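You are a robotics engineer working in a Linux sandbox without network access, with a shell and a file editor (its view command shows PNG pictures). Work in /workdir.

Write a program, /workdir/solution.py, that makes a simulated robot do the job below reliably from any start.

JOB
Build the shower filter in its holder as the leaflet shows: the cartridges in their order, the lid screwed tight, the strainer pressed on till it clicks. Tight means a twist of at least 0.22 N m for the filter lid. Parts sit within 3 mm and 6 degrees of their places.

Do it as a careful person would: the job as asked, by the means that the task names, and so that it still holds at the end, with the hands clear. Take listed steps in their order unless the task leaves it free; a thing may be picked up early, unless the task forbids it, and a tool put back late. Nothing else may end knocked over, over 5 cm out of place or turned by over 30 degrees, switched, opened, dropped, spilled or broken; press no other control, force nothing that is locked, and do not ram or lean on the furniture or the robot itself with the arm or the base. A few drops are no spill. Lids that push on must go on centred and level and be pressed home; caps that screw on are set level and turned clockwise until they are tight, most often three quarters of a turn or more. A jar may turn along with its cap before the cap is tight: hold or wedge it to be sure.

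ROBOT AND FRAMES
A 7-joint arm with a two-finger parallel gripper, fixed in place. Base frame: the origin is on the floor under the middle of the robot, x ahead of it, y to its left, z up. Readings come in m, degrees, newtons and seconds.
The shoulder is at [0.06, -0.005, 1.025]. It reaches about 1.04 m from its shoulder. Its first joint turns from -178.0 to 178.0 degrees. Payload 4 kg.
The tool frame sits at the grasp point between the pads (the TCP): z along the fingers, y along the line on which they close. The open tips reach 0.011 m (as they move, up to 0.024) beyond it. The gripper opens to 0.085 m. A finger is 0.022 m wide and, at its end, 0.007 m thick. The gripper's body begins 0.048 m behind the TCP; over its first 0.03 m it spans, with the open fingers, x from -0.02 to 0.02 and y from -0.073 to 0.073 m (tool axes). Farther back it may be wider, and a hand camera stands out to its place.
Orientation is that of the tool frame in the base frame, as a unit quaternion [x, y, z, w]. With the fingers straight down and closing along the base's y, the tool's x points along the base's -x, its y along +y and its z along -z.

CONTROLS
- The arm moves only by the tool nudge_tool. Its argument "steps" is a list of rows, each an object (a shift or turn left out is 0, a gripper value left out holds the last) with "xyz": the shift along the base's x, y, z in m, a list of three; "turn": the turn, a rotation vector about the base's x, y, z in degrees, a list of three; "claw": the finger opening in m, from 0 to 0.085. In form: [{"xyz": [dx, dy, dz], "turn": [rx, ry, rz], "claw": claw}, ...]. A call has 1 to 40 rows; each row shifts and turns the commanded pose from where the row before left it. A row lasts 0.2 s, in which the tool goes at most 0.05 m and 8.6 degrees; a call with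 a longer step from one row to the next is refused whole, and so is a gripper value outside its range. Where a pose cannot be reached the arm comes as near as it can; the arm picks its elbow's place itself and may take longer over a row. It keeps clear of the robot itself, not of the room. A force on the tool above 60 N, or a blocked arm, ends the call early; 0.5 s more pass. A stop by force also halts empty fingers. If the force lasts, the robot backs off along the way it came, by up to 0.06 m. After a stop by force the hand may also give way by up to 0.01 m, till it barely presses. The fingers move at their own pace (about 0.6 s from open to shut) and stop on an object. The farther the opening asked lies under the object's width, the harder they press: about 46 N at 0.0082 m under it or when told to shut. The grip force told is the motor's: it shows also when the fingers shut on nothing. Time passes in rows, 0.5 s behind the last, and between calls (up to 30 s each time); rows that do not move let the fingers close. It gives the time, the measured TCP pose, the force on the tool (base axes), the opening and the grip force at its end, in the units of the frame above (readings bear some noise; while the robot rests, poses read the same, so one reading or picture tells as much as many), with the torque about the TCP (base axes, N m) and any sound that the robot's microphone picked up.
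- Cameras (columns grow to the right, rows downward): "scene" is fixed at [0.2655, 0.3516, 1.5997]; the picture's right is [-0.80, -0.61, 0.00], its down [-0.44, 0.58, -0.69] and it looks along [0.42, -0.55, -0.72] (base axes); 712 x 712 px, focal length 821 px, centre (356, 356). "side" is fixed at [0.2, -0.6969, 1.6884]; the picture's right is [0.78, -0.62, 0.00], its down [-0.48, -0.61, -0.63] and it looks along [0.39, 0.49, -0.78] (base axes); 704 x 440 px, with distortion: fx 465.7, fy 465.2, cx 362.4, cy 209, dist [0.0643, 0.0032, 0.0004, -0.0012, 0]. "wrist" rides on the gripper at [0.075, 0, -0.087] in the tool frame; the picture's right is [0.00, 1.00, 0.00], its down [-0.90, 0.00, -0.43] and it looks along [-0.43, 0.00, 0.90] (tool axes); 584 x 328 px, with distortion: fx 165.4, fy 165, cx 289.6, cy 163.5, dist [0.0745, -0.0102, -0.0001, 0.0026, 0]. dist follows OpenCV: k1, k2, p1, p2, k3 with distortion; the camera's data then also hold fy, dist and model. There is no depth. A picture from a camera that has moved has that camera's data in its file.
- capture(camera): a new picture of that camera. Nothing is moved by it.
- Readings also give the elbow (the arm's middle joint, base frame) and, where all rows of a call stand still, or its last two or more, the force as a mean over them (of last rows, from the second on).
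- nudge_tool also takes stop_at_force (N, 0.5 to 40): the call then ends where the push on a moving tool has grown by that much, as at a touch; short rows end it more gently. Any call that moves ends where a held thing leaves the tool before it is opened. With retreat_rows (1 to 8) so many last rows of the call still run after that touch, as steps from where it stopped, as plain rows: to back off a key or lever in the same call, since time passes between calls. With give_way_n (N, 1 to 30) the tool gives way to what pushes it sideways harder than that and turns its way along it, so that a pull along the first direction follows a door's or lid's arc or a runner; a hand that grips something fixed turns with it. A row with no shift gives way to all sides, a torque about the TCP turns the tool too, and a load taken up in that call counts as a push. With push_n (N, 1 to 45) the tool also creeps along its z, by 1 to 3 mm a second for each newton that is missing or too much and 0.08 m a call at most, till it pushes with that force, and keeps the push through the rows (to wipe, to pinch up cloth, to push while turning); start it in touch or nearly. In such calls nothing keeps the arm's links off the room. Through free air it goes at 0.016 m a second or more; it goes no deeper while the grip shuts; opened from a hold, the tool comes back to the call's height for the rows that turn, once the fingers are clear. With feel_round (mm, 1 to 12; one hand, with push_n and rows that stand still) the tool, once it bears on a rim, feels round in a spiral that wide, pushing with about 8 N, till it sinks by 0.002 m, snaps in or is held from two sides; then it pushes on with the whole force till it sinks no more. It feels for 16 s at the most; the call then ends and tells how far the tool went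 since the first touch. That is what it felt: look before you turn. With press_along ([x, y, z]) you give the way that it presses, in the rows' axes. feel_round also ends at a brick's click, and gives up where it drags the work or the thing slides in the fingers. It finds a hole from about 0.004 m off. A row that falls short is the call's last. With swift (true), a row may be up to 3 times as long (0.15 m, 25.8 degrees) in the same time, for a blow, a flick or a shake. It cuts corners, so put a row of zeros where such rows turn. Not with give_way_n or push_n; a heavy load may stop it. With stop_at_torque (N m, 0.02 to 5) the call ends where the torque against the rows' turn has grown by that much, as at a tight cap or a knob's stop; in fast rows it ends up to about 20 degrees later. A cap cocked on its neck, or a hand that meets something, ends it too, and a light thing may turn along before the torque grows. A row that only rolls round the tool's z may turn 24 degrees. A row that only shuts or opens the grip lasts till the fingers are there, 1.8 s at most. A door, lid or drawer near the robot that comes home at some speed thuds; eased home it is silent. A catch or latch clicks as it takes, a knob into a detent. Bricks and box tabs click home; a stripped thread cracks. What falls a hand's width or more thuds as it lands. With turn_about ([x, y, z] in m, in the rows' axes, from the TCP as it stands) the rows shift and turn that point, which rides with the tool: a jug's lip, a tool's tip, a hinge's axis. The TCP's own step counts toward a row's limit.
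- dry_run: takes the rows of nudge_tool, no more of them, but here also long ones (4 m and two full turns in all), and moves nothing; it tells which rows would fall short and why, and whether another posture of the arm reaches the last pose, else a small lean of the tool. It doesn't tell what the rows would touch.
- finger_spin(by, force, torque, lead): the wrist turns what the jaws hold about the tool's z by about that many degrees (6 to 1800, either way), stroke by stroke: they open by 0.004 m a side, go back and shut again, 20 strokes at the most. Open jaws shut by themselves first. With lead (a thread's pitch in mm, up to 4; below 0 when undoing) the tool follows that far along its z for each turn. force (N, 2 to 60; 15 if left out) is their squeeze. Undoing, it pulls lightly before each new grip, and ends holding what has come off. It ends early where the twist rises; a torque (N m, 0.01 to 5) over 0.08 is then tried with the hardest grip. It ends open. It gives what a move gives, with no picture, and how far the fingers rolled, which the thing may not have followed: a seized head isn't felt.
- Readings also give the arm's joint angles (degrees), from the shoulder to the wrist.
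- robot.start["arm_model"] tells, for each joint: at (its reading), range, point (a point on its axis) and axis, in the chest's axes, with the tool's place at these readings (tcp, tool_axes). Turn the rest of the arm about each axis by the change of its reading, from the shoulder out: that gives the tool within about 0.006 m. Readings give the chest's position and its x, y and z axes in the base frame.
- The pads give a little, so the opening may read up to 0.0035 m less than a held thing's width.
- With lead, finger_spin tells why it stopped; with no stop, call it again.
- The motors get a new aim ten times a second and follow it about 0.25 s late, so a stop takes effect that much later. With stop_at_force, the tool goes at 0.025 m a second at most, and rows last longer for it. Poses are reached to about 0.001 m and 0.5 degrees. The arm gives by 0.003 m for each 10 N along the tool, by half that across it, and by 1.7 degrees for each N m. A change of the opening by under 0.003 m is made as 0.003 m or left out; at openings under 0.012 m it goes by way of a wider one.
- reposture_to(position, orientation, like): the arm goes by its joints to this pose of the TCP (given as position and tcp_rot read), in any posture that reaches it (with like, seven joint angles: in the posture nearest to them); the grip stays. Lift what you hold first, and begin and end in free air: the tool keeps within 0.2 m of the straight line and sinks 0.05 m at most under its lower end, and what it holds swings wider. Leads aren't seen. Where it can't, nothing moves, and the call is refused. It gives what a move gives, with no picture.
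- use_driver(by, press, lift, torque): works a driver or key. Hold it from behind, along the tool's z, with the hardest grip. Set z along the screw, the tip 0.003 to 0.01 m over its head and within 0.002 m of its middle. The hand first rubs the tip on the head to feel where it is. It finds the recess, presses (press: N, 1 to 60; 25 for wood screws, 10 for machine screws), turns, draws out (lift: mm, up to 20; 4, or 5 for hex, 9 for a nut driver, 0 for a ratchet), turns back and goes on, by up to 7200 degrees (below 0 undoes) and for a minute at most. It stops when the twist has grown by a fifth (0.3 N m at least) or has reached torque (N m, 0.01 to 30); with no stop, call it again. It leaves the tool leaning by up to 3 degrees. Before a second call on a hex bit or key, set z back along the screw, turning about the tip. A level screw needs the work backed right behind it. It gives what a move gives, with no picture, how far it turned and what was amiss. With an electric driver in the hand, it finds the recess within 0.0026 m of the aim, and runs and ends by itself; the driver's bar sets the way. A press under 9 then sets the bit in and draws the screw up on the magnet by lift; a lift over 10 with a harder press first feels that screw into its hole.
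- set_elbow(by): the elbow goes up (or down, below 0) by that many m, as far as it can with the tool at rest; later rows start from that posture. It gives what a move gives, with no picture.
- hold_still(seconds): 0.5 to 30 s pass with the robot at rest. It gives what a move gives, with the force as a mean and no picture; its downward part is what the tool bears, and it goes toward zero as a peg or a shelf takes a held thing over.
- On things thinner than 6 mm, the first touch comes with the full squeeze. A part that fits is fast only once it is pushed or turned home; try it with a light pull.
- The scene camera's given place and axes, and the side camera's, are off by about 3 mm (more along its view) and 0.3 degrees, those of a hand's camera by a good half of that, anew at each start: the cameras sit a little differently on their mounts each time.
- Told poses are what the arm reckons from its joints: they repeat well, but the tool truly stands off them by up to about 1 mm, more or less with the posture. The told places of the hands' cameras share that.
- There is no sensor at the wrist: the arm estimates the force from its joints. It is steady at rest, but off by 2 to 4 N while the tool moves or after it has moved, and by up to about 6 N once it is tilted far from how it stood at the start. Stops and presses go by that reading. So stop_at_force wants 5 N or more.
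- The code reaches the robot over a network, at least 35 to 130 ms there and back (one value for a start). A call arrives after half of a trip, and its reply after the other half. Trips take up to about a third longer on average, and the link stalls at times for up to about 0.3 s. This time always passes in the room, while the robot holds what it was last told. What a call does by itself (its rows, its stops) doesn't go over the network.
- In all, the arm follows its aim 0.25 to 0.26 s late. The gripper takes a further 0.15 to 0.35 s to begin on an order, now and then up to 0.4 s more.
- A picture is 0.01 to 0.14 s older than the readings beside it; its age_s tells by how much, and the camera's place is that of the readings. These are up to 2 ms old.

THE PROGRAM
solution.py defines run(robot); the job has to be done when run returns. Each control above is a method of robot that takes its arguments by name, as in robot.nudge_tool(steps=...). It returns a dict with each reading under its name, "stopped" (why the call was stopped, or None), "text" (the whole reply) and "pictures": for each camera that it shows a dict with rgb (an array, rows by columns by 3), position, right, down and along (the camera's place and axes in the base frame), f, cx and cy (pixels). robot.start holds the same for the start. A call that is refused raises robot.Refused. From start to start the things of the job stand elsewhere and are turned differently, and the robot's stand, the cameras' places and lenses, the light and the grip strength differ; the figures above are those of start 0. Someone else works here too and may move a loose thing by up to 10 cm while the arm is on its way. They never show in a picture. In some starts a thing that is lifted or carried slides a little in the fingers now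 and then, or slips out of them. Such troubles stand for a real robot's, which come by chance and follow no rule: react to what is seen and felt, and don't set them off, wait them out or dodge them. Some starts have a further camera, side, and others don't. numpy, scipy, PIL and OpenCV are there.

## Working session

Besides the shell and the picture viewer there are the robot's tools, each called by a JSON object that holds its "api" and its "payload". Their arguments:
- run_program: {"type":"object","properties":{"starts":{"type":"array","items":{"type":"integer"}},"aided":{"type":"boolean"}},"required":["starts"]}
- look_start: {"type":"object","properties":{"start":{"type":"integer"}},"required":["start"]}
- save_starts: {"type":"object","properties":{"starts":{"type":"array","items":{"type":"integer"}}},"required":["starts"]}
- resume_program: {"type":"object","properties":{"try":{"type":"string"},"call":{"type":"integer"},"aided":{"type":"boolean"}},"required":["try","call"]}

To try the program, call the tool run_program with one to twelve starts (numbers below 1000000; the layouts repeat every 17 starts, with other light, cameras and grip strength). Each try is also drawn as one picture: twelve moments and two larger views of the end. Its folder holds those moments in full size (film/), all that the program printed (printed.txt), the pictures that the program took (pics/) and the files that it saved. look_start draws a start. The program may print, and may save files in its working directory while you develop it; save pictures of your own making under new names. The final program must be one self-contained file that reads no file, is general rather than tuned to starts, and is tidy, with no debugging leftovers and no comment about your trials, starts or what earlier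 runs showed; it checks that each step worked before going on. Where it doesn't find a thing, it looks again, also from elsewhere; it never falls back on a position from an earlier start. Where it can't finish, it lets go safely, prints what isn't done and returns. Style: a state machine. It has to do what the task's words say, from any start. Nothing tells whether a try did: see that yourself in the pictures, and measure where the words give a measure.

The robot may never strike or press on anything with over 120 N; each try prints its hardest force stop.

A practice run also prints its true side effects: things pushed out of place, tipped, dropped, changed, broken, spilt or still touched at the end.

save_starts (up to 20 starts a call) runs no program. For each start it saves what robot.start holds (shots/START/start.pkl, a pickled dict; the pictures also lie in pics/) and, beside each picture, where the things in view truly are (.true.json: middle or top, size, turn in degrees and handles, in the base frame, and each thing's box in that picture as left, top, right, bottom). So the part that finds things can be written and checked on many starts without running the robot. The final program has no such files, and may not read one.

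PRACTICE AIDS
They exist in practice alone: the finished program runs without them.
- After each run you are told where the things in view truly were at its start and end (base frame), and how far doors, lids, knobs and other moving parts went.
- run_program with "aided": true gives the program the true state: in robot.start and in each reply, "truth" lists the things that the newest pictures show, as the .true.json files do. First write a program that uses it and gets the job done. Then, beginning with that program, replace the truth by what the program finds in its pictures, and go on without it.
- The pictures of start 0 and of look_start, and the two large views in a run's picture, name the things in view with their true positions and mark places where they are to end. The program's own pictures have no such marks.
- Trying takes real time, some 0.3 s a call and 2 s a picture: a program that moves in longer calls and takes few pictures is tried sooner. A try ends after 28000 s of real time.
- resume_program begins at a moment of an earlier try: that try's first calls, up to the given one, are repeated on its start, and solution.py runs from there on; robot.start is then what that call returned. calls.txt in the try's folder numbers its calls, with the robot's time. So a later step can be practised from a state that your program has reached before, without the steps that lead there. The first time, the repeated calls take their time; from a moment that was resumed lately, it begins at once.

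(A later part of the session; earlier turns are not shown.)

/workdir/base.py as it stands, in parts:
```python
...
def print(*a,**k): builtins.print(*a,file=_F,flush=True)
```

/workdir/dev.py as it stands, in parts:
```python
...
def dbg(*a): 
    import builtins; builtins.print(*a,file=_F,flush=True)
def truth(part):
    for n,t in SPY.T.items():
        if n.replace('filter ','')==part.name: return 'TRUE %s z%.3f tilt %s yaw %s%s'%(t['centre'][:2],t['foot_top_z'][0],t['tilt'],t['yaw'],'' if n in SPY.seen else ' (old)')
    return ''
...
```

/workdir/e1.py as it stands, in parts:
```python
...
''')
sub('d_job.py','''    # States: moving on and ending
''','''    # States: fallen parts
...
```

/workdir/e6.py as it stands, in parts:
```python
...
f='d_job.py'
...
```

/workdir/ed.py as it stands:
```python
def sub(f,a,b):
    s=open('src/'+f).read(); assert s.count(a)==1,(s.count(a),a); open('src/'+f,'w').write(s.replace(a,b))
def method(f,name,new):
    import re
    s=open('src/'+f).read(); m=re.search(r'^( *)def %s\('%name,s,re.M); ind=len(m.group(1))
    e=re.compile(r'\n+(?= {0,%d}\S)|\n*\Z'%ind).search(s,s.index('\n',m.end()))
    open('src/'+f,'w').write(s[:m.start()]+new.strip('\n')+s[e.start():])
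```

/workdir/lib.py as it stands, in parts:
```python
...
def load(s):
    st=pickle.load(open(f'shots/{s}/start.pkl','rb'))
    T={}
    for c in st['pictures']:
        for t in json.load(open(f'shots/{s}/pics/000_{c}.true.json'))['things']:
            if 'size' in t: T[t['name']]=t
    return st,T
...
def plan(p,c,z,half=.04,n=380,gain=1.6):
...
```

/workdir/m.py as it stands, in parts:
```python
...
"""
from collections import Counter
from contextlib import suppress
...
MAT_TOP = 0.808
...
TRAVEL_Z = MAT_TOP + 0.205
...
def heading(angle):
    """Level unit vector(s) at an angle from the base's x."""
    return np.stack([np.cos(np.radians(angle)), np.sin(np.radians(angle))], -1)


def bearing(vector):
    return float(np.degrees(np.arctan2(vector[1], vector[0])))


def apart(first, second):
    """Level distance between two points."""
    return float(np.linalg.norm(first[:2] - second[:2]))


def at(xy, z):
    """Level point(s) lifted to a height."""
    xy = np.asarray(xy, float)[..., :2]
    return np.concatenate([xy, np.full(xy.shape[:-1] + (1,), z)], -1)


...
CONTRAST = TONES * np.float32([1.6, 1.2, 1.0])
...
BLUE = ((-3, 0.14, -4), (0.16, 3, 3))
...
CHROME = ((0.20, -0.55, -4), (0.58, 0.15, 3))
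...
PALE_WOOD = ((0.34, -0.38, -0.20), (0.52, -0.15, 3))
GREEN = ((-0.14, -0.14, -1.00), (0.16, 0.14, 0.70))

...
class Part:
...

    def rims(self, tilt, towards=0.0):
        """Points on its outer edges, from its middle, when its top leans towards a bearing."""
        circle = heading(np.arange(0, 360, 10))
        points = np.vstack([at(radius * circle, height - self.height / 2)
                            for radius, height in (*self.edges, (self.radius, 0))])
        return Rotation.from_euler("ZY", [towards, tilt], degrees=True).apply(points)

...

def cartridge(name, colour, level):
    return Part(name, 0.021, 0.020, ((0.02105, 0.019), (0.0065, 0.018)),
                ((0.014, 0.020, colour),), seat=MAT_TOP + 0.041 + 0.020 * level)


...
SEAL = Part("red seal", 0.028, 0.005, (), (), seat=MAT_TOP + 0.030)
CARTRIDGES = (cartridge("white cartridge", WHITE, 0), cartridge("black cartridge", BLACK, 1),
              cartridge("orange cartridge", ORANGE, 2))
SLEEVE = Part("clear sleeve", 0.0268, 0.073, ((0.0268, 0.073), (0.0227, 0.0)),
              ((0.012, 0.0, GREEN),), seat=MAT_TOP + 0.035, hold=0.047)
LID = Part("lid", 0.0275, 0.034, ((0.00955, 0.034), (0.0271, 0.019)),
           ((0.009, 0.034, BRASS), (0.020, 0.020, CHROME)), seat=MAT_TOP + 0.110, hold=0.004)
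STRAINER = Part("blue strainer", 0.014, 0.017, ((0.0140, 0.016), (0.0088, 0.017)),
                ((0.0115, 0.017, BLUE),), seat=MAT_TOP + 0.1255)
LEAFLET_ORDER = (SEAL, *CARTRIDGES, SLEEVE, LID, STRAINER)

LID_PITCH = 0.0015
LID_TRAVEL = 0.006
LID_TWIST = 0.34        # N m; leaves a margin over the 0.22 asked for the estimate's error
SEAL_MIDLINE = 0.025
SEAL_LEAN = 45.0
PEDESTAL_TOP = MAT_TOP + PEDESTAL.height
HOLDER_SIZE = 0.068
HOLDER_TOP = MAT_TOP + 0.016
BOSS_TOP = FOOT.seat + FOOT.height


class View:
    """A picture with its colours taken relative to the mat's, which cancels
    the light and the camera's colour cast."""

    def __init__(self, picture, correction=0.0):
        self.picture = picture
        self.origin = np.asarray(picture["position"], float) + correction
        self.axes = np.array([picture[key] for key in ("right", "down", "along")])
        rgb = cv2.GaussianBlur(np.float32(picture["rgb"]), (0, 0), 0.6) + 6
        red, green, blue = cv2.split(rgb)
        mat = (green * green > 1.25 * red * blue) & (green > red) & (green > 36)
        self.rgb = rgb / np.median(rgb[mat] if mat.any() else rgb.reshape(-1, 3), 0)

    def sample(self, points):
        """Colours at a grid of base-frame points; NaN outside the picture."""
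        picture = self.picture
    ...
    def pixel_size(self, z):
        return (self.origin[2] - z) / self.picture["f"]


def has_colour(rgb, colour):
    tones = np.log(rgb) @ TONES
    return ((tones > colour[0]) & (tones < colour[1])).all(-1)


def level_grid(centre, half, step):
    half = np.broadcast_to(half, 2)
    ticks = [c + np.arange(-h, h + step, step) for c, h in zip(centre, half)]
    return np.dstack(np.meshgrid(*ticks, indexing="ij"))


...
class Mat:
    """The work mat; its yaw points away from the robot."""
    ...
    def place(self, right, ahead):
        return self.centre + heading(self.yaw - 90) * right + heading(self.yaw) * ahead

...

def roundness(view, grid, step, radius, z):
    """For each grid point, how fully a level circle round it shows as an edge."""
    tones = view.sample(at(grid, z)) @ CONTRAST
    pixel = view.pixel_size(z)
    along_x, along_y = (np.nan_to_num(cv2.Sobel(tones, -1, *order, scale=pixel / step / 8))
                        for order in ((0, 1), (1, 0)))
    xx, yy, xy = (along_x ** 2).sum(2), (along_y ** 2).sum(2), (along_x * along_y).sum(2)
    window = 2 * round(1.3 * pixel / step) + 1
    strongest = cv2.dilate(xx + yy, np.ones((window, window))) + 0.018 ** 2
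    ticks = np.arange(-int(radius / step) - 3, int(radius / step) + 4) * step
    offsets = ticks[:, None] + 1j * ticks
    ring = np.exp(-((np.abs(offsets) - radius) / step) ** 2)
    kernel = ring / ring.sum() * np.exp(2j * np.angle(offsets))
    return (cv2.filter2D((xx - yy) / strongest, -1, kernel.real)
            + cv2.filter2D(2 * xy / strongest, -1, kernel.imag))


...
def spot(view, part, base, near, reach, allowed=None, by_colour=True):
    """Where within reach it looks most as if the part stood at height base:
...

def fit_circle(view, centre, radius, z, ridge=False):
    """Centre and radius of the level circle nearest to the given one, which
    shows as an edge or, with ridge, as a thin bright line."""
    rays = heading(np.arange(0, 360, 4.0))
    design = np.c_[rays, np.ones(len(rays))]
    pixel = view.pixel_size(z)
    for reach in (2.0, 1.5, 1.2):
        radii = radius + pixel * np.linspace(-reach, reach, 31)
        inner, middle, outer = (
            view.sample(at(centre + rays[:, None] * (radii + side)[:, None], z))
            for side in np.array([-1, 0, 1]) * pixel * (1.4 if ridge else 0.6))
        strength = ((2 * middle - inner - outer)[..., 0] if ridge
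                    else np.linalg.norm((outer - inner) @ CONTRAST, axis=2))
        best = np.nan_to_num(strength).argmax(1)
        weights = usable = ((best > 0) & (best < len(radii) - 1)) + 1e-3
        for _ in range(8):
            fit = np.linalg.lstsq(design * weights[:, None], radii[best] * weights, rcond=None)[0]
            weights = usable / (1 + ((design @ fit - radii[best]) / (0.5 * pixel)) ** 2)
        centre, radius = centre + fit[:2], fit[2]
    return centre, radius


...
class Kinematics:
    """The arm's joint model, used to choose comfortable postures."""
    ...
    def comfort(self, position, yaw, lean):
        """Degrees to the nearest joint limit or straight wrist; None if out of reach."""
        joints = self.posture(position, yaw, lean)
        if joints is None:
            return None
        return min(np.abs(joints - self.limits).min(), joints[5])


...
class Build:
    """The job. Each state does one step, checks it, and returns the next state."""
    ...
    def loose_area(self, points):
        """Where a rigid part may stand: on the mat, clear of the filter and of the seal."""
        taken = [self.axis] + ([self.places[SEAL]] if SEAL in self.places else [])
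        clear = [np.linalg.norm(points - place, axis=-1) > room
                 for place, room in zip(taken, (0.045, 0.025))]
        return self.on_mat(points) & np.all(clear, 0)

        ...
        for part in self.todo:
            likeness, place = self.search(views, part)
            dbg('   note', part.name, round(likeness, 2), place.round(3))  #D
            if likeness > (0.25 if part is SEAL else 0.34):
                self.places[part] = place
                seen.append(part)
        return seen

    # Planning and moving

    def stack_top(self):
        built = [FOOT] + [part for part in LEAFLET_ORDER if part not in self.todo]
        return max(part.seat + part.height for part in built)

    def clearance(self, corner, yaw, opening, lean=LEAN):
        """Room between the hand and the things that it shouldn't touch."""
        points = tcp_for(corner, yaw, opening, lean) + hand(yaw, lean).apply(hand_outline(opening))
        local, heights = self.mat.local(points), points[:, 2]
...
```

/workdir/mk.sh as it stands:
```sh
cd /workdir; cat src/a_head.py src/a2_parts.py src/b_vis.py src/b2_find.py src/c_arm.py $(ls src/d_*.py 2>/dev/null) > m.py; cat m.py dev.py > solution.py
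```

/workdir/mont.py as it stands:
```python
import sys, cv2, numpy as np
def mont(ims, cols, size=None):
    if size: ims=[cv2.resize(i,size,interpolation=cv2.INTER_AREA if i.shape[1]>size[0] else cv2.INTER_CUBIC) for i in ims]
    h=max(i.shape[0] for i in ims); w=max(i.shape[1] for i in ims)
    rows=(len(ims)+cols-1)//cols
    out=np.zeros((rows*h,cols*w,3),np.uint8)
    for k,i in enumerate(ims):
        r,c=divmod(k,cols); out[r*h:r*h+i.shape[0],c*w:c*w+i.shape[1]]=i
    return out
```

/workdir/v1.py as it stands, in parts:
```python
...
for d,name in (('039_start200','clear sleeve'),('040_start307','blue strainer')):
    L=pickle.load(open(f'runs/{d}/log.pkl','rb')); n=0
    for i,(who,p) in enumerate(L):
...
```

{"api": "run_program", "payload": {"starts": [300,306,310], "aided": true}}

```text
start 300: the program crashed; ended at 333 s after 188 calls; force stops 0; side effects: none; picture: runs/041_start300/film.png
truly, at the start (base frame, m): red seal middle [0.611, 0.071, 0.819], turned -89.0 degrees; white filter cartridge middle [0.482, -0.459, 0.818], turned 129.0 degrees; black filter cartridge middle [0.496, 0.034, 0.818], turned -146.0 degrees; orange filter cartridge middle [0.564, -0.217, 0.818], turned -78.0 degrees; clear sleeve middle [0.625, 0.31, 0.844], turned -28.0 degrees; filter lid middle [0.653, -0.4, 0.825], turned -159.0 degrees; blue strainer middle [0.639, -0.194, 0.816], turned 153.0 degrees; dabber dish middle [0.738, -0.362, 0.89], slid to -0.0 (shut 0.0, open 0.004); filter foot middle [0.573, -0.079, 0.868], turned -89.0 degrees; polish remover dabber middle [0.738, -0.362, 0.841], turned -89.0 degrees; filter work board middle [0.558, -0.079, 0.812], turned -89.0 degrees; gel pot lid middle [0.74, -0.472, 0.827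], turned -89.0 degrees
truly, at the end (base frame, m): red seal middle [0.611, 0.071, 0.819], turned -89.0 degrees; white filter cartridge middle [0.482, -0.459, 0.818], turned 129.0 degrees; black filter cartridge middle [0.496, 0.034, 0.818], turned -146.0 degrees; orange filter cartridge middle [0.564, -0.217, 0.818], turned -78.0 degrees; clear sleeve middle [0.625, 0.31, 0.844], turned -28.0 degrees; filter lid middle [0.567, -0.353, 0.836], turned 100.0 degrees; blue strainer middle [0.494, 0.16, 0.822], turned 62.0 degrees; dabber dish middle [0.738, -0.362, 0.89], slid to -0.0 (shut 0.0, open 0.004); polish remover dabber middle [0.738, -0.362, 0.841], turned -89.0 degrees; gel pot lid middle [0.74, -0.472, 0.827], turned -89.0 degrees; gel polish pot middle [0.74, -0.472, 0.811], turned -89.0 degrees; filter foot middle [0.573, -0.079, 0.868], turned -89.0 degrees; filter work board middle [0.558, -0.079, 0.812], turned -89.0 degrees; first false fingernail middle [0.741, -0.54, 0.82], turned -89.0 degrees; second false fingernail middle [0.741, -0.556, 0.82], turned -89.0 degrees; nail gel brush middle [0.799, -0.431, 0.805], turned 6.0 degrees
truly, parts that move: dabber dish slides from 0 (shut) to 4 (open) mm: -0 at the start, -0 to -0 on the way, -0 at the end; nail care drawer slides from 0 (shut) to 425 (open) mm: 0 at the start, 0 to 0 on the way, 0 at the end; roller set lid turns from 0 (shut) to 92 (open) degrees: -0 at the start, -0 to -0 on the way, -0 at the end; wax warmer lid turns from 0 (shut) to 100 (open) degrees: -0 at the start, -0 to -0 on the way, -0 at the end; makeup drawer slides from 0 (shut) to 425 (open) mm: 0 at the start, 0 to 0 on the way, 0 at the end; wax warmer dial turns from 0 (shut) to 140 (open) degrees: 0 at the start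, 0 to 0 on the way, 0 at the end
Traceback (most recent call last):
  File "solution.py", line 1318, in run
    try: _run(SPY)
         ~~~~^^^^^
  File "solution.py", line 1272, in run
    B.quarter_turn(B.places[part],*((180,range(0,360,20)) if tilt>170 else (-90,[top+180]) if n==1 and part is not SLEEVE and tilt<100 else (tilt,[top])))(); top=B.last_top
    ~~~~~~~~~~~~~~^^^^^^^^^^^^^^^^^^^^^^^^^^^^^^^^^^^^^^^^^^^^^^^^^^^^^^^^^^^^^^^^^^^^^^^^^^^^^^^^^^^^^^^^^^^^^^^^^^^^^^^^^^^^^^^^^^^^^^^^^^^^^^^^^^^^^^^^
  File "solution.py", line 1189, in quarter_turn
    sense, yaw = self.best(
                 ~~~~~~~~~^
  File "solution.py", line 639, in best
    raise Stuck(f"the arm doesn't reach for the {self.part.name}")
<run_path>.Stuck: the arm doesn't reach for the lid

start 306: the program crashed; ended at 102 s after 66 calls; force stops 0; side effects: none; picture: runs/041_start306/film.png
truly, at the start (base frame, m): red seal middle [0.725, -0.13, 0.819], turned -97.0 degrees; white filter cartridge middle [0.581, -0.333, 0.818], turned 26.0 degrees; black filter cartridge middle [0.673, 0.123, 0.818], turned -164.0 degrees; orange filter cartridge middle [0.642, -0.636, 0.818], turned 112.0 degrees; clear sleeve middle [0.748, 0.105, 0.844], turned -113.0 degrees; filter lid middle [0.593, -0.223, 0.825], turned 74.0 degrees; blue strainer middle [0.669, -0.346, 0.816], turned 79.0 degrees
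truly, at the end (base frame, m): red seal middle [0.725, -0.13, 0.819], turned -97.0 degrees; white filter cartridge middle [0.581, -0.333, 0.818], turned 26.0 degrees; black filter cartridge middle [0.673, 0.123, 0.818], turned -164.0 degrees; orange filter cartridge middle [0.642, -0.636, 0.818], turned 112.0 degrees; clear sleeve middle [0.748, 0.105, 0.844], turned -113.0 degrees; filter lid middle [0.593, -0.223, 0.825], turned 74.0 degrees; blue strainer middle [0.584, -0.492, 0.822], turned 152.0 degrees; dabber dish middle [0.796, -0.576, 0.89], slid to -0.0 (shut 0.0, open 0.004); polish remover dabber middle [0.796, -0.576, 0.841], turned -96.0 degrees; gel pot lid middle [0.784, -0.685, 0.827], turned -96.0 degrees; gel polish pot middle [0.784, -0.685, 0.811], turned -96.0 degrees; filter foot middle [0.668, -0.275, 0.868], turned -96.0 degrees; filter work board middle [0.653, -0.273, 0.812], turned -96.0 degrees; first false fingernail middle [0.776, -0.753, 0.82], turned -96.0 degrees; second false fingernail middle [0.774, -0.769, 0.82], turned -96.0 degrees; nail gel brush middle [0.848, -0.652, 0.805], turned -1.0 degrees
truly, parts that move: dabber dish slides from 0 (shut) to 4 (open) mm: -0 at the start, -0 to -0 on the way, -0 at the end; nail care drawer slides from 0 (shut) to 425 (open) mm: 0 at the start, 0 to 0 on the way, 0 at the end; wax warmer dial turns from 0 (shut) to 140 (open) degrees: 0 at the start, 0 to 0 on the way, 0 at the end; wax warmer lid turns from 0 (shut) to 100 (open) degrees: -0 at the start, -0 to -0 on the way, -0 at the end
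Traceback (most recent call last):
  File "solution.py", line 1318, in run
    try: _run(SPY)
         ~~~~^^^^^
  File "solution.py", line 1272, in run
    B.quarter_turn(B.places[part],*((180,range(0,360,20)) if tilt>170 else (-90,[top+180]) if n==1 and part is not SLEEVE and tilt<100 else (tilt,[top])))(); top=B.last_top
    ~~~~~~~~~~~~~~^^^^^^^^^^^^^^^^^^^^^^^^^^^^^^^^^^^^^^^^^^^^^^^^^^^^^^^^^^^^^^^^^^^^^^^^^^^^^^^^^^^^^^^^^^^^^^^^^^^^^^^^^^^^^^^^^^^^^^^^^^^^^^^^^^^^^^^^
  File "solution.py", line 1189, in quarter_turn
    sense, yaw = self.best(
                 ~~~~~~~~~^
  File "solution.py", line 639, in best
    raise Stuck(f"the arm doesn't reach for the {self.part.name}")
<run_path>.Stuck: the arm doesn't reach for the blue strainer

start 310: the simulator could not run this start; take another
```

```bash
cd /workdir; cp final_v1.py solution.py; grep -E "POSE|turned|plan|stopped" runs/041_start300/out.txt | cut -c1-200; echo; grep -E "POSE|turned|plan|stopped" runs/041_start306/out.txt | cut -c1-200; ls runs | tail -4
```

```text
  11 survey/travel/can_follow dry_run {'stopped': None, 'text': 'every row is in reach', 'every row is in reach': ''}
  14 survey/travel/can_follow dry_run {'stopped': None, 'text': 'every row is in reach', 'every row is in reach': ''}
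  17 survey/travel/can_follow dry_run {'stopped': None, 'text': 'every row is in reach', 'every row is in reach': ''}
  20 survey/travel/can_follow dry_run {'stopped': None, 'text': 'every row is in reach', 'every row is in reach': ''}
  23 survey/travel/can_follow dry_run {'stopped': None, 'text': 'every row is in reach', 'every row is in reach': ''}
  26 survey/travel/can_follow dry_run {'stopped': None, 'text': 'every row is in reach', 'every row is in reach': ''}
   plan 30 16.7
  29 sight_foot/view_filter/travel/can_follow dry_run {'stopped': None, 'text': 'every row is in reach', 'every row is in reach': ''}
  34 shots/travel/can_follow dry_run {'stopped': None, 'text': 'every row is in reach', 'every row is in reach': ''}
POSE blue strainer 0 TRUE [0.639, -0.194] z0.808 tilt 0 yaw 153.0
   plan (-1, 20) 16.9
  44 quarter_turn/travel/can_follow dry_run {'stopped': None, 'text': 'every row is in reach', 'every row is in reach': ''}
   plan 110 26.4
  49 quarter_turn/travel/can_follow dry_run {'stopped': None, 'text': 'every row is in reach', 'every row is in reach': ''}
  51 quarter_turn/lower/move t 83.8 [0.5106, 0.2096, 0.8391] F [1.3, -0.3, 1.7] M [0.01, 0.53, 0.08] w 0.0281 37.2 J [22, 55, -40, 84, 60, 84, 29] stopped in row 36: the force on the tool changed by a
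   turned -1 110 [ 0.7391 -1.1346 -0.3629] 0.0281
  54 shots/travel/can_follow dry_run {'stopped': None, 'text': 'every row is in reach', 'every row is in reach': ''}
POSE blue strainer 470 TRUE [0.514, 0.193] z0.802 tilt 89 yaw -159.0
   plan (-1, 110) 19.3
  64 quarter_turn/travel/can_follow dry_run {'stopped': None, 'text': 'every row is in reach', 'every row is in reach': ''}
   plan 110 26.4
  69 quarter_turn/travel/can_follow dry_run {'stopped': None, 'text': 'every row is in reach', 'every row is in reach': ''}
  71 quarter_turn/lower/move t 122.9 [0.5114, 0.2054, 0.8407] F [1.6, -0.2, 1.7] M [0.17, 0.48, -0.04] w 0.0281 39.3 J [19, 57, -45, 84, 63, 88, 28] stopped in row 36: the force on the tool changed by
   turned -1 110 [-0.342  -0.1663  1.2371] 0.0281
  74 shots/travel/can_follow dry_run {'stopped': None, 'text': 'every row is in reach', 'every row is in reach': ''}
POSE blue strainer 290 TRUE [0.515, 0.196] z0.808 tilt 180 yaw 165.0
   plan (-1, -60) 20.4
  84 quarter_turn/travel/can_follow dry_run {'stopped': None, 'text': 'every row is in reach', 'every row is in reach': ''}
   plan 110 26.4
  89 quarter_turn/travel/can_follow dry_run {'stopped': None, 'text': 'every row is in reach', 'every row is in reach': ''}
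  90 quarter_turn/travel/move t 156.3 [0.5099, 0.2116, 1.0129] F [0.2, -0.2, 0.0] M [0.02, 0.25, -0.01] w 0.0185 0.1 J [29, 38, -26, 72, 44, 94, 50] stopped in row 28: the held thing left the tool; th
   turned -1 110 [-0.1609  0.9654 -3.1629] 0.0185
  94 shots/travel/can_follow dry_run {'stopped': None, 'text': 'every row is in reach', 'every row is in reach': ''}
POSE blue strainer 290 TRUE [0.491, 0.155] z0.805 tilt 90 yaw 64.0
   plan (-1, 110) 17.9
  104 quarter_turn/travel/can_follow dry_run {'stopped': None, 'text': 'every row is in reach', 'every row is in reach': ''}
  110 shots/travel/can_follow dry_run {'stopped': None, 'text': 'every row is in reach', 'every row is in reach': ''}
POSE blue strainer 290 TRUE [0.494, 0.16] z0.804 tilt 88 yaw 64.0
  120 shots/travel/can_follow dry_run {'stopped': None, 'text': 'every row is in reach', 'every row is in reach': ''}
POSE lid 0 TRUE [0.653, -0.4] z0.808 tilt 0 yaw -159.0
   plan (-1, 0) 20.9
  130 quarter_turn/travel/can_follow dry_run {'stopped': None, 'text': 'every row is in reach', 'every row is in reach': ''}
   plan 60 26.9
  135 quarter_turn/travel/can_follow dry_run {'stopped': None, 'text': 'every row is in reach', 'every row is in reach': ''}
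   turned -1 60 [-0.0435  0.0144 -0.2496] 0.0545
  140 shots/travel/can_follow dry_run {'stopped': None, 'text': 'every row is in reach', 'every row is in reach': ''}
POSE lid 420 TRUE [0.548, -0.345] z0.802 tilt 90 yaw 149.0
   plan (-1, 60) 17.3
  150 quarter_turn/travel/can_follow dry_run {'stopped': None, 'text': 'every row is in reach', 'every row is in reach': ''}
   plan 60 26.9
  155 quarter_turn/travel/can_follow dry_run {'stopped': None, 'text': 'every row is in reach', 'every row is in reach': ''}
  157 quarter_turn/lower/move t 282.1 [0.5672, -0.3489, 0.8363] F [1.0, 0.4, 1.0] M [0.08, 0.21, -0.17] w 0.0548 37.2 J [-25, 59, -17, 62, 49, 77, 56] stopped in row 37: the force on the tool changed 
   turned -1 60 [-0.3256  0.4186  0.0589] 0.0548
  160 shots/travel/can_follow dry_run {'stopped': None, 'text': 'every row is in reach', 'every row is in reach': ''}
POSE lid 240 TRUE [0.565, -0.353] z0.808 tilt 180 yaw 78.0
   plan (1, 60) 19.9
  170 quarter_turn/travel/can_follow dry_run {'stopped': None, 'text': 'every row is in reach', 'every row is in reach': ''}
   plan 10 13.9
  175 quarter_turn/travel/can_follow dry_run {'stopped': None, 'text': 'every row is in reach', 'every row is in reach': ''}
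  177 quarter_turn/lower/move t 323.4 [0.5547, -0.3565, 0.8427] F [-1.0, -2.1, -0.2] M [0.22, 0.43, 0.2] w 0.0548 37.9 J [-91, 67, -56, 100, -17, 11, 95] stopped in row 35: the force on the tool chang
   turned 1 10 [ 1.2379 -0.0449  1.2135] 0.0548
  180 shots/travel/can_follow dry_run {'stopped': None, 'text': 'every row is in reach', 'every row is in reach': ''}
POSE lid 10 TRUE [0.567, -0.353] z0.801 tilt 90 yaw 100.0
   plan (1, 10) -inf

  11 survey/travel/can_follow dry_run {'stopped': None, 'text': 'every row is in reach', 'every row is in reach': ''}
  14 survey/travel/can_follow dry_run {'stopped': None, 'text': 'every row is in reach', 'every row is in reach': ''}
  17 survey/travel/can_follow dry_run {'stopped': None, 'text': 'every row is in reach', 'every row is in reach': ''}
   plan -60 16.5
  20 sight_foot/view_filter/travel/can_follow dry_run {'stopped': None, 'text': 'every row is in reach', 'every row is in reach': ''}
  25 shots/travel/can_follow dry_run {'stopped': None, 'text': 'every row is in reach', 'every row is in reach': ''}
POSE blue strainer 0 TRUE [0.669, -0.346] z0.808 tilt 0 yaw 79.0
   plan (-1, 40) 15.5
  35 quarter_turn/travel/can_follow dry_run {'stopped': None, 'text': 'every row is in reach', 'every row is in reach': ''}
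   plan 70 26.0
  40 quarter_turn/travel/can_follow dry_run {'stopped': None, 'text': 'would fall short: row 4, 5, 6, 7, 8, 9, 10, 11, 12, 13 (row 4: joint 4 at its end (1 is at the shoulder); short by 0.004 m and 3.
  50 quarter_turn/travel/can_follow dry_run {'stopped': None, 'text': 'every row is in reach', 'every row is in reach': ''}
   turned -1 70 [-0.3186 -0.4995 -0.0629] 0.0276
  55 shots/travel/can_follow dry_run {'stopped': None, 'text': 'would fall short: row 2, 3, 4, 5, 6, 7 (row 2: joint 4 at its end (1 is at the shoulder); short by 0.001 m and 5.0 degrees; another post
POSE blue strainer 430 TRUE [0.584, -0.492] z0.804 tilt 87 yaw 152.0
   plan (1, -110) -inf
040_start311
041_start300
041_start306
041_start310
```

```bash
cd /workdir && cat > t1.py <<'E'
import pickle,numpy as np
exec(open('m.py').read())
st=pickle.load(open('shots/0/start.pkl','rb')); K=Kinematics(st); print(K.limits)
for lean in (-45,-35,-20,0,20,35,45,55,62):
    row=[]
    for yaw in (0,30,60,90,120,150):
        ok=[r for r in np.arange(.35,1.0,.02) if all((K.comfort(np.array([r+.06,0,z]),yaw,lean) or -99)>0 for z in (.83,TRAVEL_Z))]
        row.append('%.2f-%.2f'%(min(ok),max(ok)) if ok else '    -    ')
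    print(lean,row)
E
python3 t1.py
cat > v2.py <<'E'
import pickle,numpy as np,cv2,sys
from lib import *
L=pickle.load(open(f'runs/041_start300/log.pkl','rb')); ims=[]
for i,(who,p) in enumerate(L):
    if p.get('k',0)>0:
        t=[t for n,t in p['truth'].items() if n.replace('filter ','')==p['part']][0]; c=np.array(t['centre'])
        im=plan(p,c,c[2],half=.028 if 'str' in p['part'] else .045,n=190); cv2.putText(im,'%d t%d top%d'%(i,t['tilt'],p['top']%360),(2,12),0,.45,(0,0,255)); ims.append(im)
cv2.imwrite('v_tip2.png',mont(ims,6))
E
python3 v2.py
```

```text
[[-175. -126. -175.    2. -175. -117. -175.]
 [ 175.  126.  175.  145.  175.  117.  175.]]
-45 ['0.35-0.37', '0.35-0.39', '0.35-0.51', '0.35-0.67', '0.35-0.77', '0.41-0.87']
-35 ['0.35-0.43', '0.35-0.47', '0.35-0.55', '0.35-0.67', '0.35-0.75', '0.39-0.83']
-20 ['0.35-0.55', '0.35-0.55', '0.35-0.61', '0.35-0.67', '0.35-0.71', '0.35-0.77']
0 ['0.35-0.67', '0.35-0.67', '0.35-0.67', '0.35-0.67', '0.35-0.67', '0.35-0.67']
20 ['0.37-0.77', '0.35-0.77', '0.35-0.71', '0.35-0.67', '0.35-0.61', '0.35-0.55']
35 ['0.65-0.87', '0.39-0.83', '0.35-0.75', '0.35-0.67', '0.35-0.55', '0.35-0.47']
45 ['0.79-0.91', '0.47-0.87', '0.35-0.77', '0.35-0.67', '0.35-0.51', '0.35-0.39']
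55 ['0.91-0.97', '0.55-0.91', '0.37-0.79', '0.35-0.67', '0.35-0.47', '    -    ']
62 ['0.97-0.99', '0.61-0.93', '0.41-0.81', '0.35-0.65', '0.35-0.43', '    -    ']
```

View /workdir/v_tip2.png

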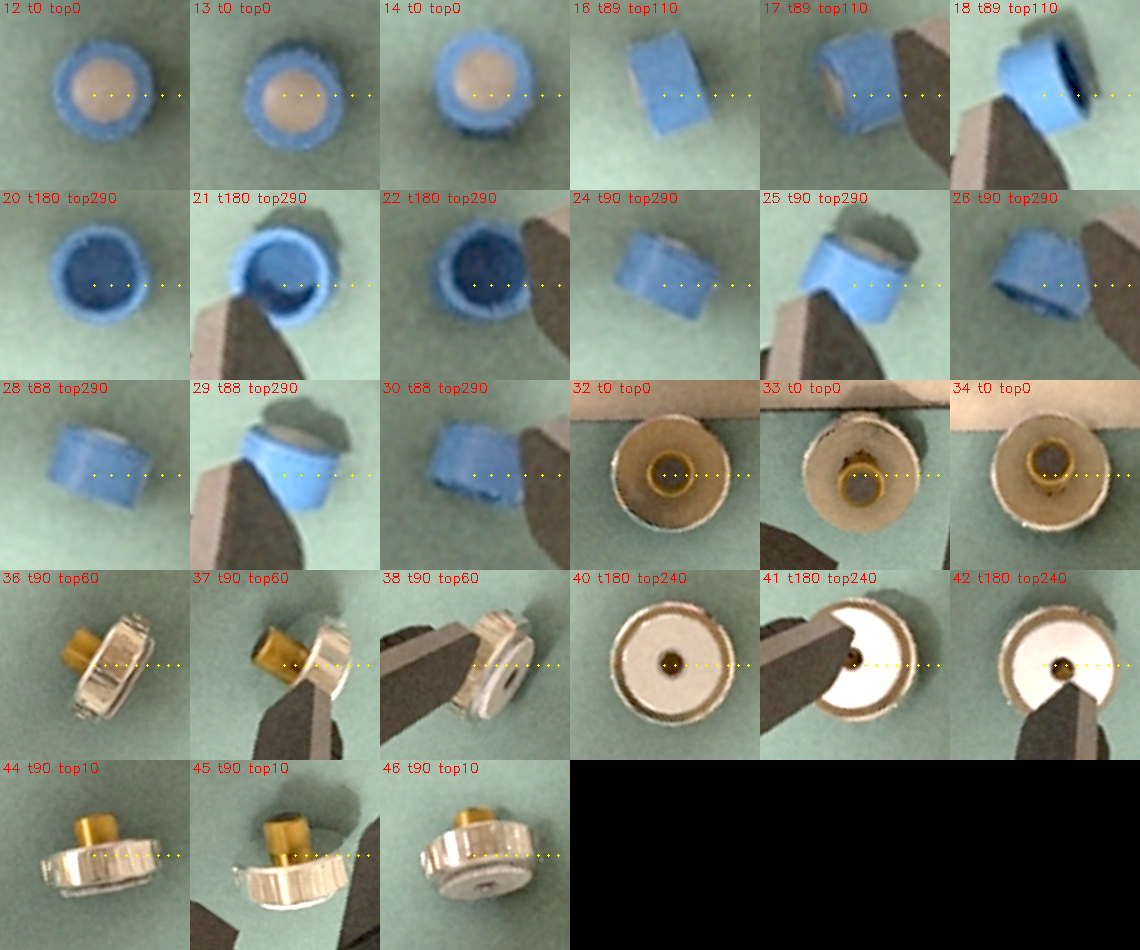

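```bash
cd /workdir && cat > e2.py <<'E'
from ed import *
import re
sub('a2_parts.py','''GREEN = (''','''MISTY = ((0.06, -0.14, -0.50), (0.34, 0.14, 3))
GREEN = (''')
s=open('src/a2_parts.py').read()
a=s.index('\n    def rims('); b=s.index('\n\ndef cartridge')
s=s[:a]+s[b:]
s=s.replace('''LEAFLET_ORDER = (SEAL, *CARTRIDGES, SLEEVE, LID, STRAINER)
''','''LEAFLET_ORDER = (SEAL, *CARTRIDGES, SLEEVE, LID, STRAINER)


@dataclass(frozen=True)
class Body:
    """A rigid part's shape, by which it is known when it has fallen over."""
    drums: tuple            # (radius, from, to) of its cylinders, counted from its middle
    colour: tuple
    tilts: tuple = (90,)    # at which it can lie

    def rims(self, tilt, towards=0.0):
        """Points on each drum's edges when the top leans towards a bearing."""
        circle = heading(np.arange(0, 360, 10))
        pose = Rotation.from_euler("ZY", [towards, tilt], degrees=True)
        return np.array([pose.apply(np.vstack([at(radius * circle, z) for z in ends]))
                         for radius, *ends in self.drums])

    def middle(self, place, tilt):
        """Where its middle is when it rests on the mat at a tilt."""
        return at(place, MAT_TOP - self.rims(tilt)[..., 2].min())


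BODIES = {part: Body(((0.021, -0.010, 0.010),), part.bands[0][2]) for part in CARTRIDGES}
BODIES[SLEEVE] = Body(((0.0268, -0.0365, 0.0365),), MISTY)
BODIES[LID] = Body(((0.022, -0.017, -0.013), (0.0275, -0.013, 0.003), (0.0096, 0.003, 0.017)),
                   CHROME, (90, 142, 180))
BODIES[STRAINER] = Body(((0.014, -0.0085, 0.0085),), BLUE, (90, 180))
''')
s=s.replace('''                ((0.0115, 0.017, BLUE),), seat''','''                ((0.0115, 0.017, BLUE), (0.004, 0.017, CHROME)), seat''')
open('src/a2_parts.py','w').write(s)
method('b2_find.py','roundness','''
def edge_field(view, grid, step, z):
    """The edges on a level grid: numbers up to 1 in size, at twice their normals' angle."""
    tones = view.sample(at(grid, z)) @ CONTRAST
    pixel = view.pixel_size(z)
    along_x, along_y = (np.nan_to_num(cv2.Sobel(tones, -1, *order, scale=pixel / step / 8))
                        for order in ((0, 1), (1, 0)))
    xx, yy, xy = (along_x ** 2).sum(2), (along_y ** 2).sum(2), (along_x * along_y).sum(2)
    window = 2 * round(1.3 * pixel / step) + 1
    return (xx - yy + 2j * xy) / (cv2.dilate(xx + yy, np.ones((window, window))) + 0.018 ** 2)


def match_edges(field, kernel):
    return cv2.filter2D(field.real, -1, kernel.real) + cv2.filter2D(field.imag, -1, kernel.imag)


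def roundness(view, grid, step, radius, z):
    """For each grid point, how fully a level circle round it shows as an edge."""
    ticks = np.arange(-int(radius / step) - 3, int(radius / step) + 4) * step
    offsets = ticks[:, None] + 1j * ticks
    ring = np.exp(-((np.abs(offsets) - radius) / step) ** 2)
    kernel = ring / ring.sum() * np.exp(2j * np.angle(offsets))
    return match_edges(edge_field(view, grid, step, z), kernel)
''')
sub('b2_find.py','''def fit_circle(''','''def silhouette(rims, eye, step):
    """A body's shape as seen from the eye, on a level grid through its middle."""
    level = (eye[:2] + (rims[..., :2] - eye[:2]) * eye[2] / (eye[2] - rims[..., 2:])) / step
    half = int(np.abs(level).max()) + 3
    fine = np.zeros((8 * half + 4,) * 2, np.float32)
    for points in np.int32(4 * (level[..., ::-1] + half) + 2):
        cv2.fillConvexPoly(fine, cv2.convexHull(points), 1)
    return cv2.resize(fine, None, fx=0.25, fy=0.25, interpolation=cv2.INTER_AREA)


def spot_fallen(view, body, near, reach, allowed, turn_step):
    """Like spot, for a part that has fallen over: likeness, place, tilt and
    the bearing that its top leans towards."""
    step = 0.7 * view.pixel_size(MAT_TOP)
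    grid = level_grid(near, reach + 0.06, step)
    inside = (np.abs(grid - near).max(2) <= reach) * allowed(grid)
    finds = []
    for tilt in body.tilts:
        middle = body.middle(near, tilt)
        field = edge_field(view, grid, step, middle[2])
        painted = np.float32(has_colour(view.sample(at(grid, middle[2])), body.colour))
        distinct = 1 if tilt == 180 else 180 if len(body.drums) == 1 else 360
        for towards in range(0, distinct, turn_step):
            shape = silhouette(body.rims(tilt, towards), view.origin - middle, step)
            along_x, along_y = np.gradient(shape)
            kernel = (along_x + 1j * along_y) ** 2
            share = cv2.filter2D(painted, -1, shape / shape.sum())
            likeness = (match_edges(field, kernel / np.abs(kernel).sum())
                        * np.clip(share / 0.7, 0, 1) * inside)
            finds.append((likeness.max(), grid.reshape(-1, 2)[likeness.argmax()], tilt, towards))
    return max(finds, key=lambda find: find[0])


def fit_circle(''')
sub('d_job.py','''    # Planning and moving
''','''    def open_area(self, points):
        return self.loose_area(points) & (np.linalg.norm(points - self.pedestal, axis=-1) > 0.02)

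    def note_fallen(self, views):
        """Tells whether the next part shows fallen over on the mat, and notes its place."""
        finds = [(0, None)]
        for tile in itertools.product(np.linspace(-0.4, 0.4, 9), (-0.09, 0, 0.09)):
            near = self.mat.place(*tile)
            finds += [spot_fallen(view, BODIES[self.part], near, 0.05, self.open_area, 15)
                      for view in views if apart(view.origin, near) < 0.25]
        likeness, place, *_ = max(finds, key=lambda find: find[0])
        dbg('   fallen?', round(likeness, 2), place, _, truth(self.part))  #D
        if likeness > 0.4:
            self.places[self.part] = place
        return likeness > 0.4

    # Planning and moving
''')
sub('a_head.py','from collections','import itertools\nfrom collections')
E
python3 e2.py; sh mk.sh; cp final_v1.py solution.py; cat > t2.py <<'E'
import pickle,numpy as np,sys,time
from multiprocessing import Pool
exec(open('m.py').read()); cv2.setNumThreads(1)
def job(d):
    L=pickle.load(open(f'runs/{d}/log.pkl','rb')); out=[]
    T=L[-1][1]['truth']; b=T['filter work board']
    B=Build.__new__(Build); B.mat=Mat(np.array(b['centre'][:2]),b['yaw']+90); B.axis=np.array(T['filter foot']['centre'][:2]); B.places={}
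    B.pedestal=np.array(L[8][1]['truth']['red seal']['centre'][:2]); cnt=Counter()
    for i,(who,p) in enumerate(L):
        if who not in('survey/look','seek/look','shots/look'): continue
        v=View(p)
        for n,t in p['truth'].items():
            part=[q for q in BODIES if q.name==n.replace('filter ','')]
            if not part or n not in p['seen']: continue
            part=part[0]; c=np.array(t['centre'])
            if t['tilt']<45 or apart(c,v.origin)>.25 or p.get('part',part.name)!=part.name or p.get('k',0)>1: continue
            cnt[n]+=1
            if cnt[n]>8: continue
            t0=time.time(); f=spot_fallen(v,BODIES[part],c[:2]+.03,.05,B.open_area,15); t1=time.time()-t0
            g=spot_fallen(v,BODIES[part],f[1],.02,B.open_area,4)
            u=spot(v,part,MAT_TOP,c[:2],.04)[0]
            out.append('%s %d %s %s d%.2f tilt%d yaw%d | %.2f %d %d | %.2f err%s %d %d | up %.2f %.1fs'%(d[-3:],i,who[:4],n,apart(c,v.origin),t['tilt'],t['yaw'],f[0],f[2],f[3],g[0],((g[1]-c[:2])*1000).round(0),g[2],g[3],u,t1))
    return out
for o in Pool(4).map(job,sys.argv[1:]): print('\n'.join(o))
E
nproc; python3 t2.py 039_start200 040_start307 041_start300 041_start306
```

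```text
2
200 33 seek clear sleeve d0.10 tilt90 yaw-4 | 0.41 90 90 | 0.48 err[5. 1.] 90 88 | up 0.09 0.1s
200 37 surv clear sleeve d0.15 tilt90 yaw-4 | 0.35 90 90 | 0.51 err[0. 2.] 90 88 | up 0.12 0.1s
200 39 seek clear sleeve d0.10 tilt90 yaw-4 | 0.38 90 90 | 0.46 err[-3.  2.] 90 88 | up 0.10 0.1s
200 43 surv clear sleeve d0.21 tilt90 yaw-4 | 0.31 90 90 | 0.39 err[1. 2.] 90 88 | up 0.14 0.1s
200 44 surv clear sleeve d0.07 tilt90 yaw-4 | 0.41 90 90 | 0.57 err[0. 0.] 90 88 | up 0.09 0.1s
200 46 seek clear sleeve d0.10 tilt90 yaw-4 | 0.38 90 90 | 0.46 err[-2.  0.] 90 88 | up 0.13 0.1s
200 51 surv clear sleeve d0.23 tilt90 yaw-4 | 0.33 90 90 | 0.45 err[-0.  1.] 90 84 | up 0.09 0.1s
200 52 surv clear sleeve d0.15 tilt90 yaw-4 | 0.39 90 90 | 0.54 err[1. 1.] 90 88 | up 0.15 0.1s
307 39 seek blue strainer d0.12 tilt90 yaw-143 | 0.57 90 120 | 0.61 err[ 3. -3.] 90 124 | up 0.00 0.1s
307 40 seek blue strainer d0.03 tilt90 yaw-143 | 0.58 90 120 | 0.61 err[ 1. -3.] 90 124 | up 0.00 0.1s
307 42 seek blue strainer d0.04 tilt90 yaw-151 | 0.64 90 120 | 0.62 err[ 2. -3.] 90 120 | up 0.00 0.1s
307 44 seek blue strainer d0.04 tilt90 yaw-159 | 0.63 90 105 | 0.67 err[ 2. -2.] 90 112 | up -0.00 0.1s
307 46 seek blue strainer d0.04 tilt90 yaw-147 | 0.61 90 120 | 0.63 err[ 3. -2.] 90 124 | up 0.00 0.1s
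307 48 seek blue strainer d0.04 tilt90 yaw-158 | 0.58 90 105 | 0.60 err[ 2. -2.] 90 112 | up 0.00 0.1s
307 50 seek blue strainer d0.04 tilt90 yaw-159 | 0.57 90 105 | 0.61 err[ 2. -2.] 90 108 | up 0.00 0.1s
307 52 seek blue strainer d0.04 tilt90 yaw-148 | 0.66 90 120 | 0.64 err[ 2. -2.] 90 124 | up 0.00 0.1s
300 15 shot blue strainer d0.04 tilt89 yaw-159 | 0.54 90 105 | 0.61 err[ 4. -0.] 90 112 | up 0.00 0.1s
300 16 shot blue strainer d0.00 tilt89 yaw-159 | 0.52 90 105 | 0.65 err[ 3. -1.] 90 108 | up 0.00 0.2s
300 19 shot blue strainer d0.04 tilt180 yaw165 | 0.63 180 0 | 0.66 err[ 4. -2.] 180 0 | up 0.00 0.1s
300 20 shot blue strainer d0.00 tilt180 yaw165 | 0.69 180 0 | 0.72 err[ 3. -1.] 180 0 | up 0.00 0.1s
300 23 shot blue strainer d0.03 tilt90 yaw64 | 0.61 90 150 | 0.65 err[ 2. -0.] 90 156 | up 0.00 0.1s
300 24 shot blue strainer d0.00 tilt90 yaw64 | 0.58 90 150 | 0.65 err[ 3. -0.] 90 156 | up 0.00 0.1s
300 27 shot blue strainer d0.04 tilt88 yaw64 | 0.53 90 165 | 0.62 err[ 3. -1.] 90 160 | up 0.00 0.1s
300 28 shot blue strainer d0.00 tilt88 yaw64 | 0.58 90 165 | 0.61 err[ 3. -1.] 90 160 | up 0.00 0.1s
300 35 shot filter lid d0.02 tilt90 yaw149 | 0.32 90 60 | 0.36 err[ 1. -3.] 90 60 | up 0.09 0.2s
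300 36 shot filter lid d0.00 tilt90 yaw149 | 0.28 90 60 | 0.40 err[ 1. -3.] 90 60 | up 0.11 0.3s
300 39 shot filter lid d0.04 tilt180 yaw78 | 0.58 142 15 | 0.54 err[ 3. -5.] 142 340 | up 0.05 0.2s
300 40 shot filter lid d0.00 tilt180 yaw78 | 0.51 142 345 | 0.47 err[ 1. -4.] 180 0 | up 0.05 0.4s
300 43 shot filter lid d0.04 tilt90 yaw100 | 0.24 90 15 | 0.40 err[ 2. -4.] 90 8 | up 0.10 0.2s
300 44 shot filter lid d0.00 tilt90 yaw100 | 0.25 90 0 | 0.38 err[ 1. -2.] 90 8 | up 0.09 0.4s
306 12 shot blue strainer d0.04 tilt87 yaw152 | 0.59 90 75 | 0.62 err[ 0. -1.] 90 76 | up 0.00 0.1s
306 13 shot blue strainer d0.00 tilt87 yaw152 | 0.48 90 75 | 0.62 err[-0. -0.] 90 72 | up 0.00 0.2s
```

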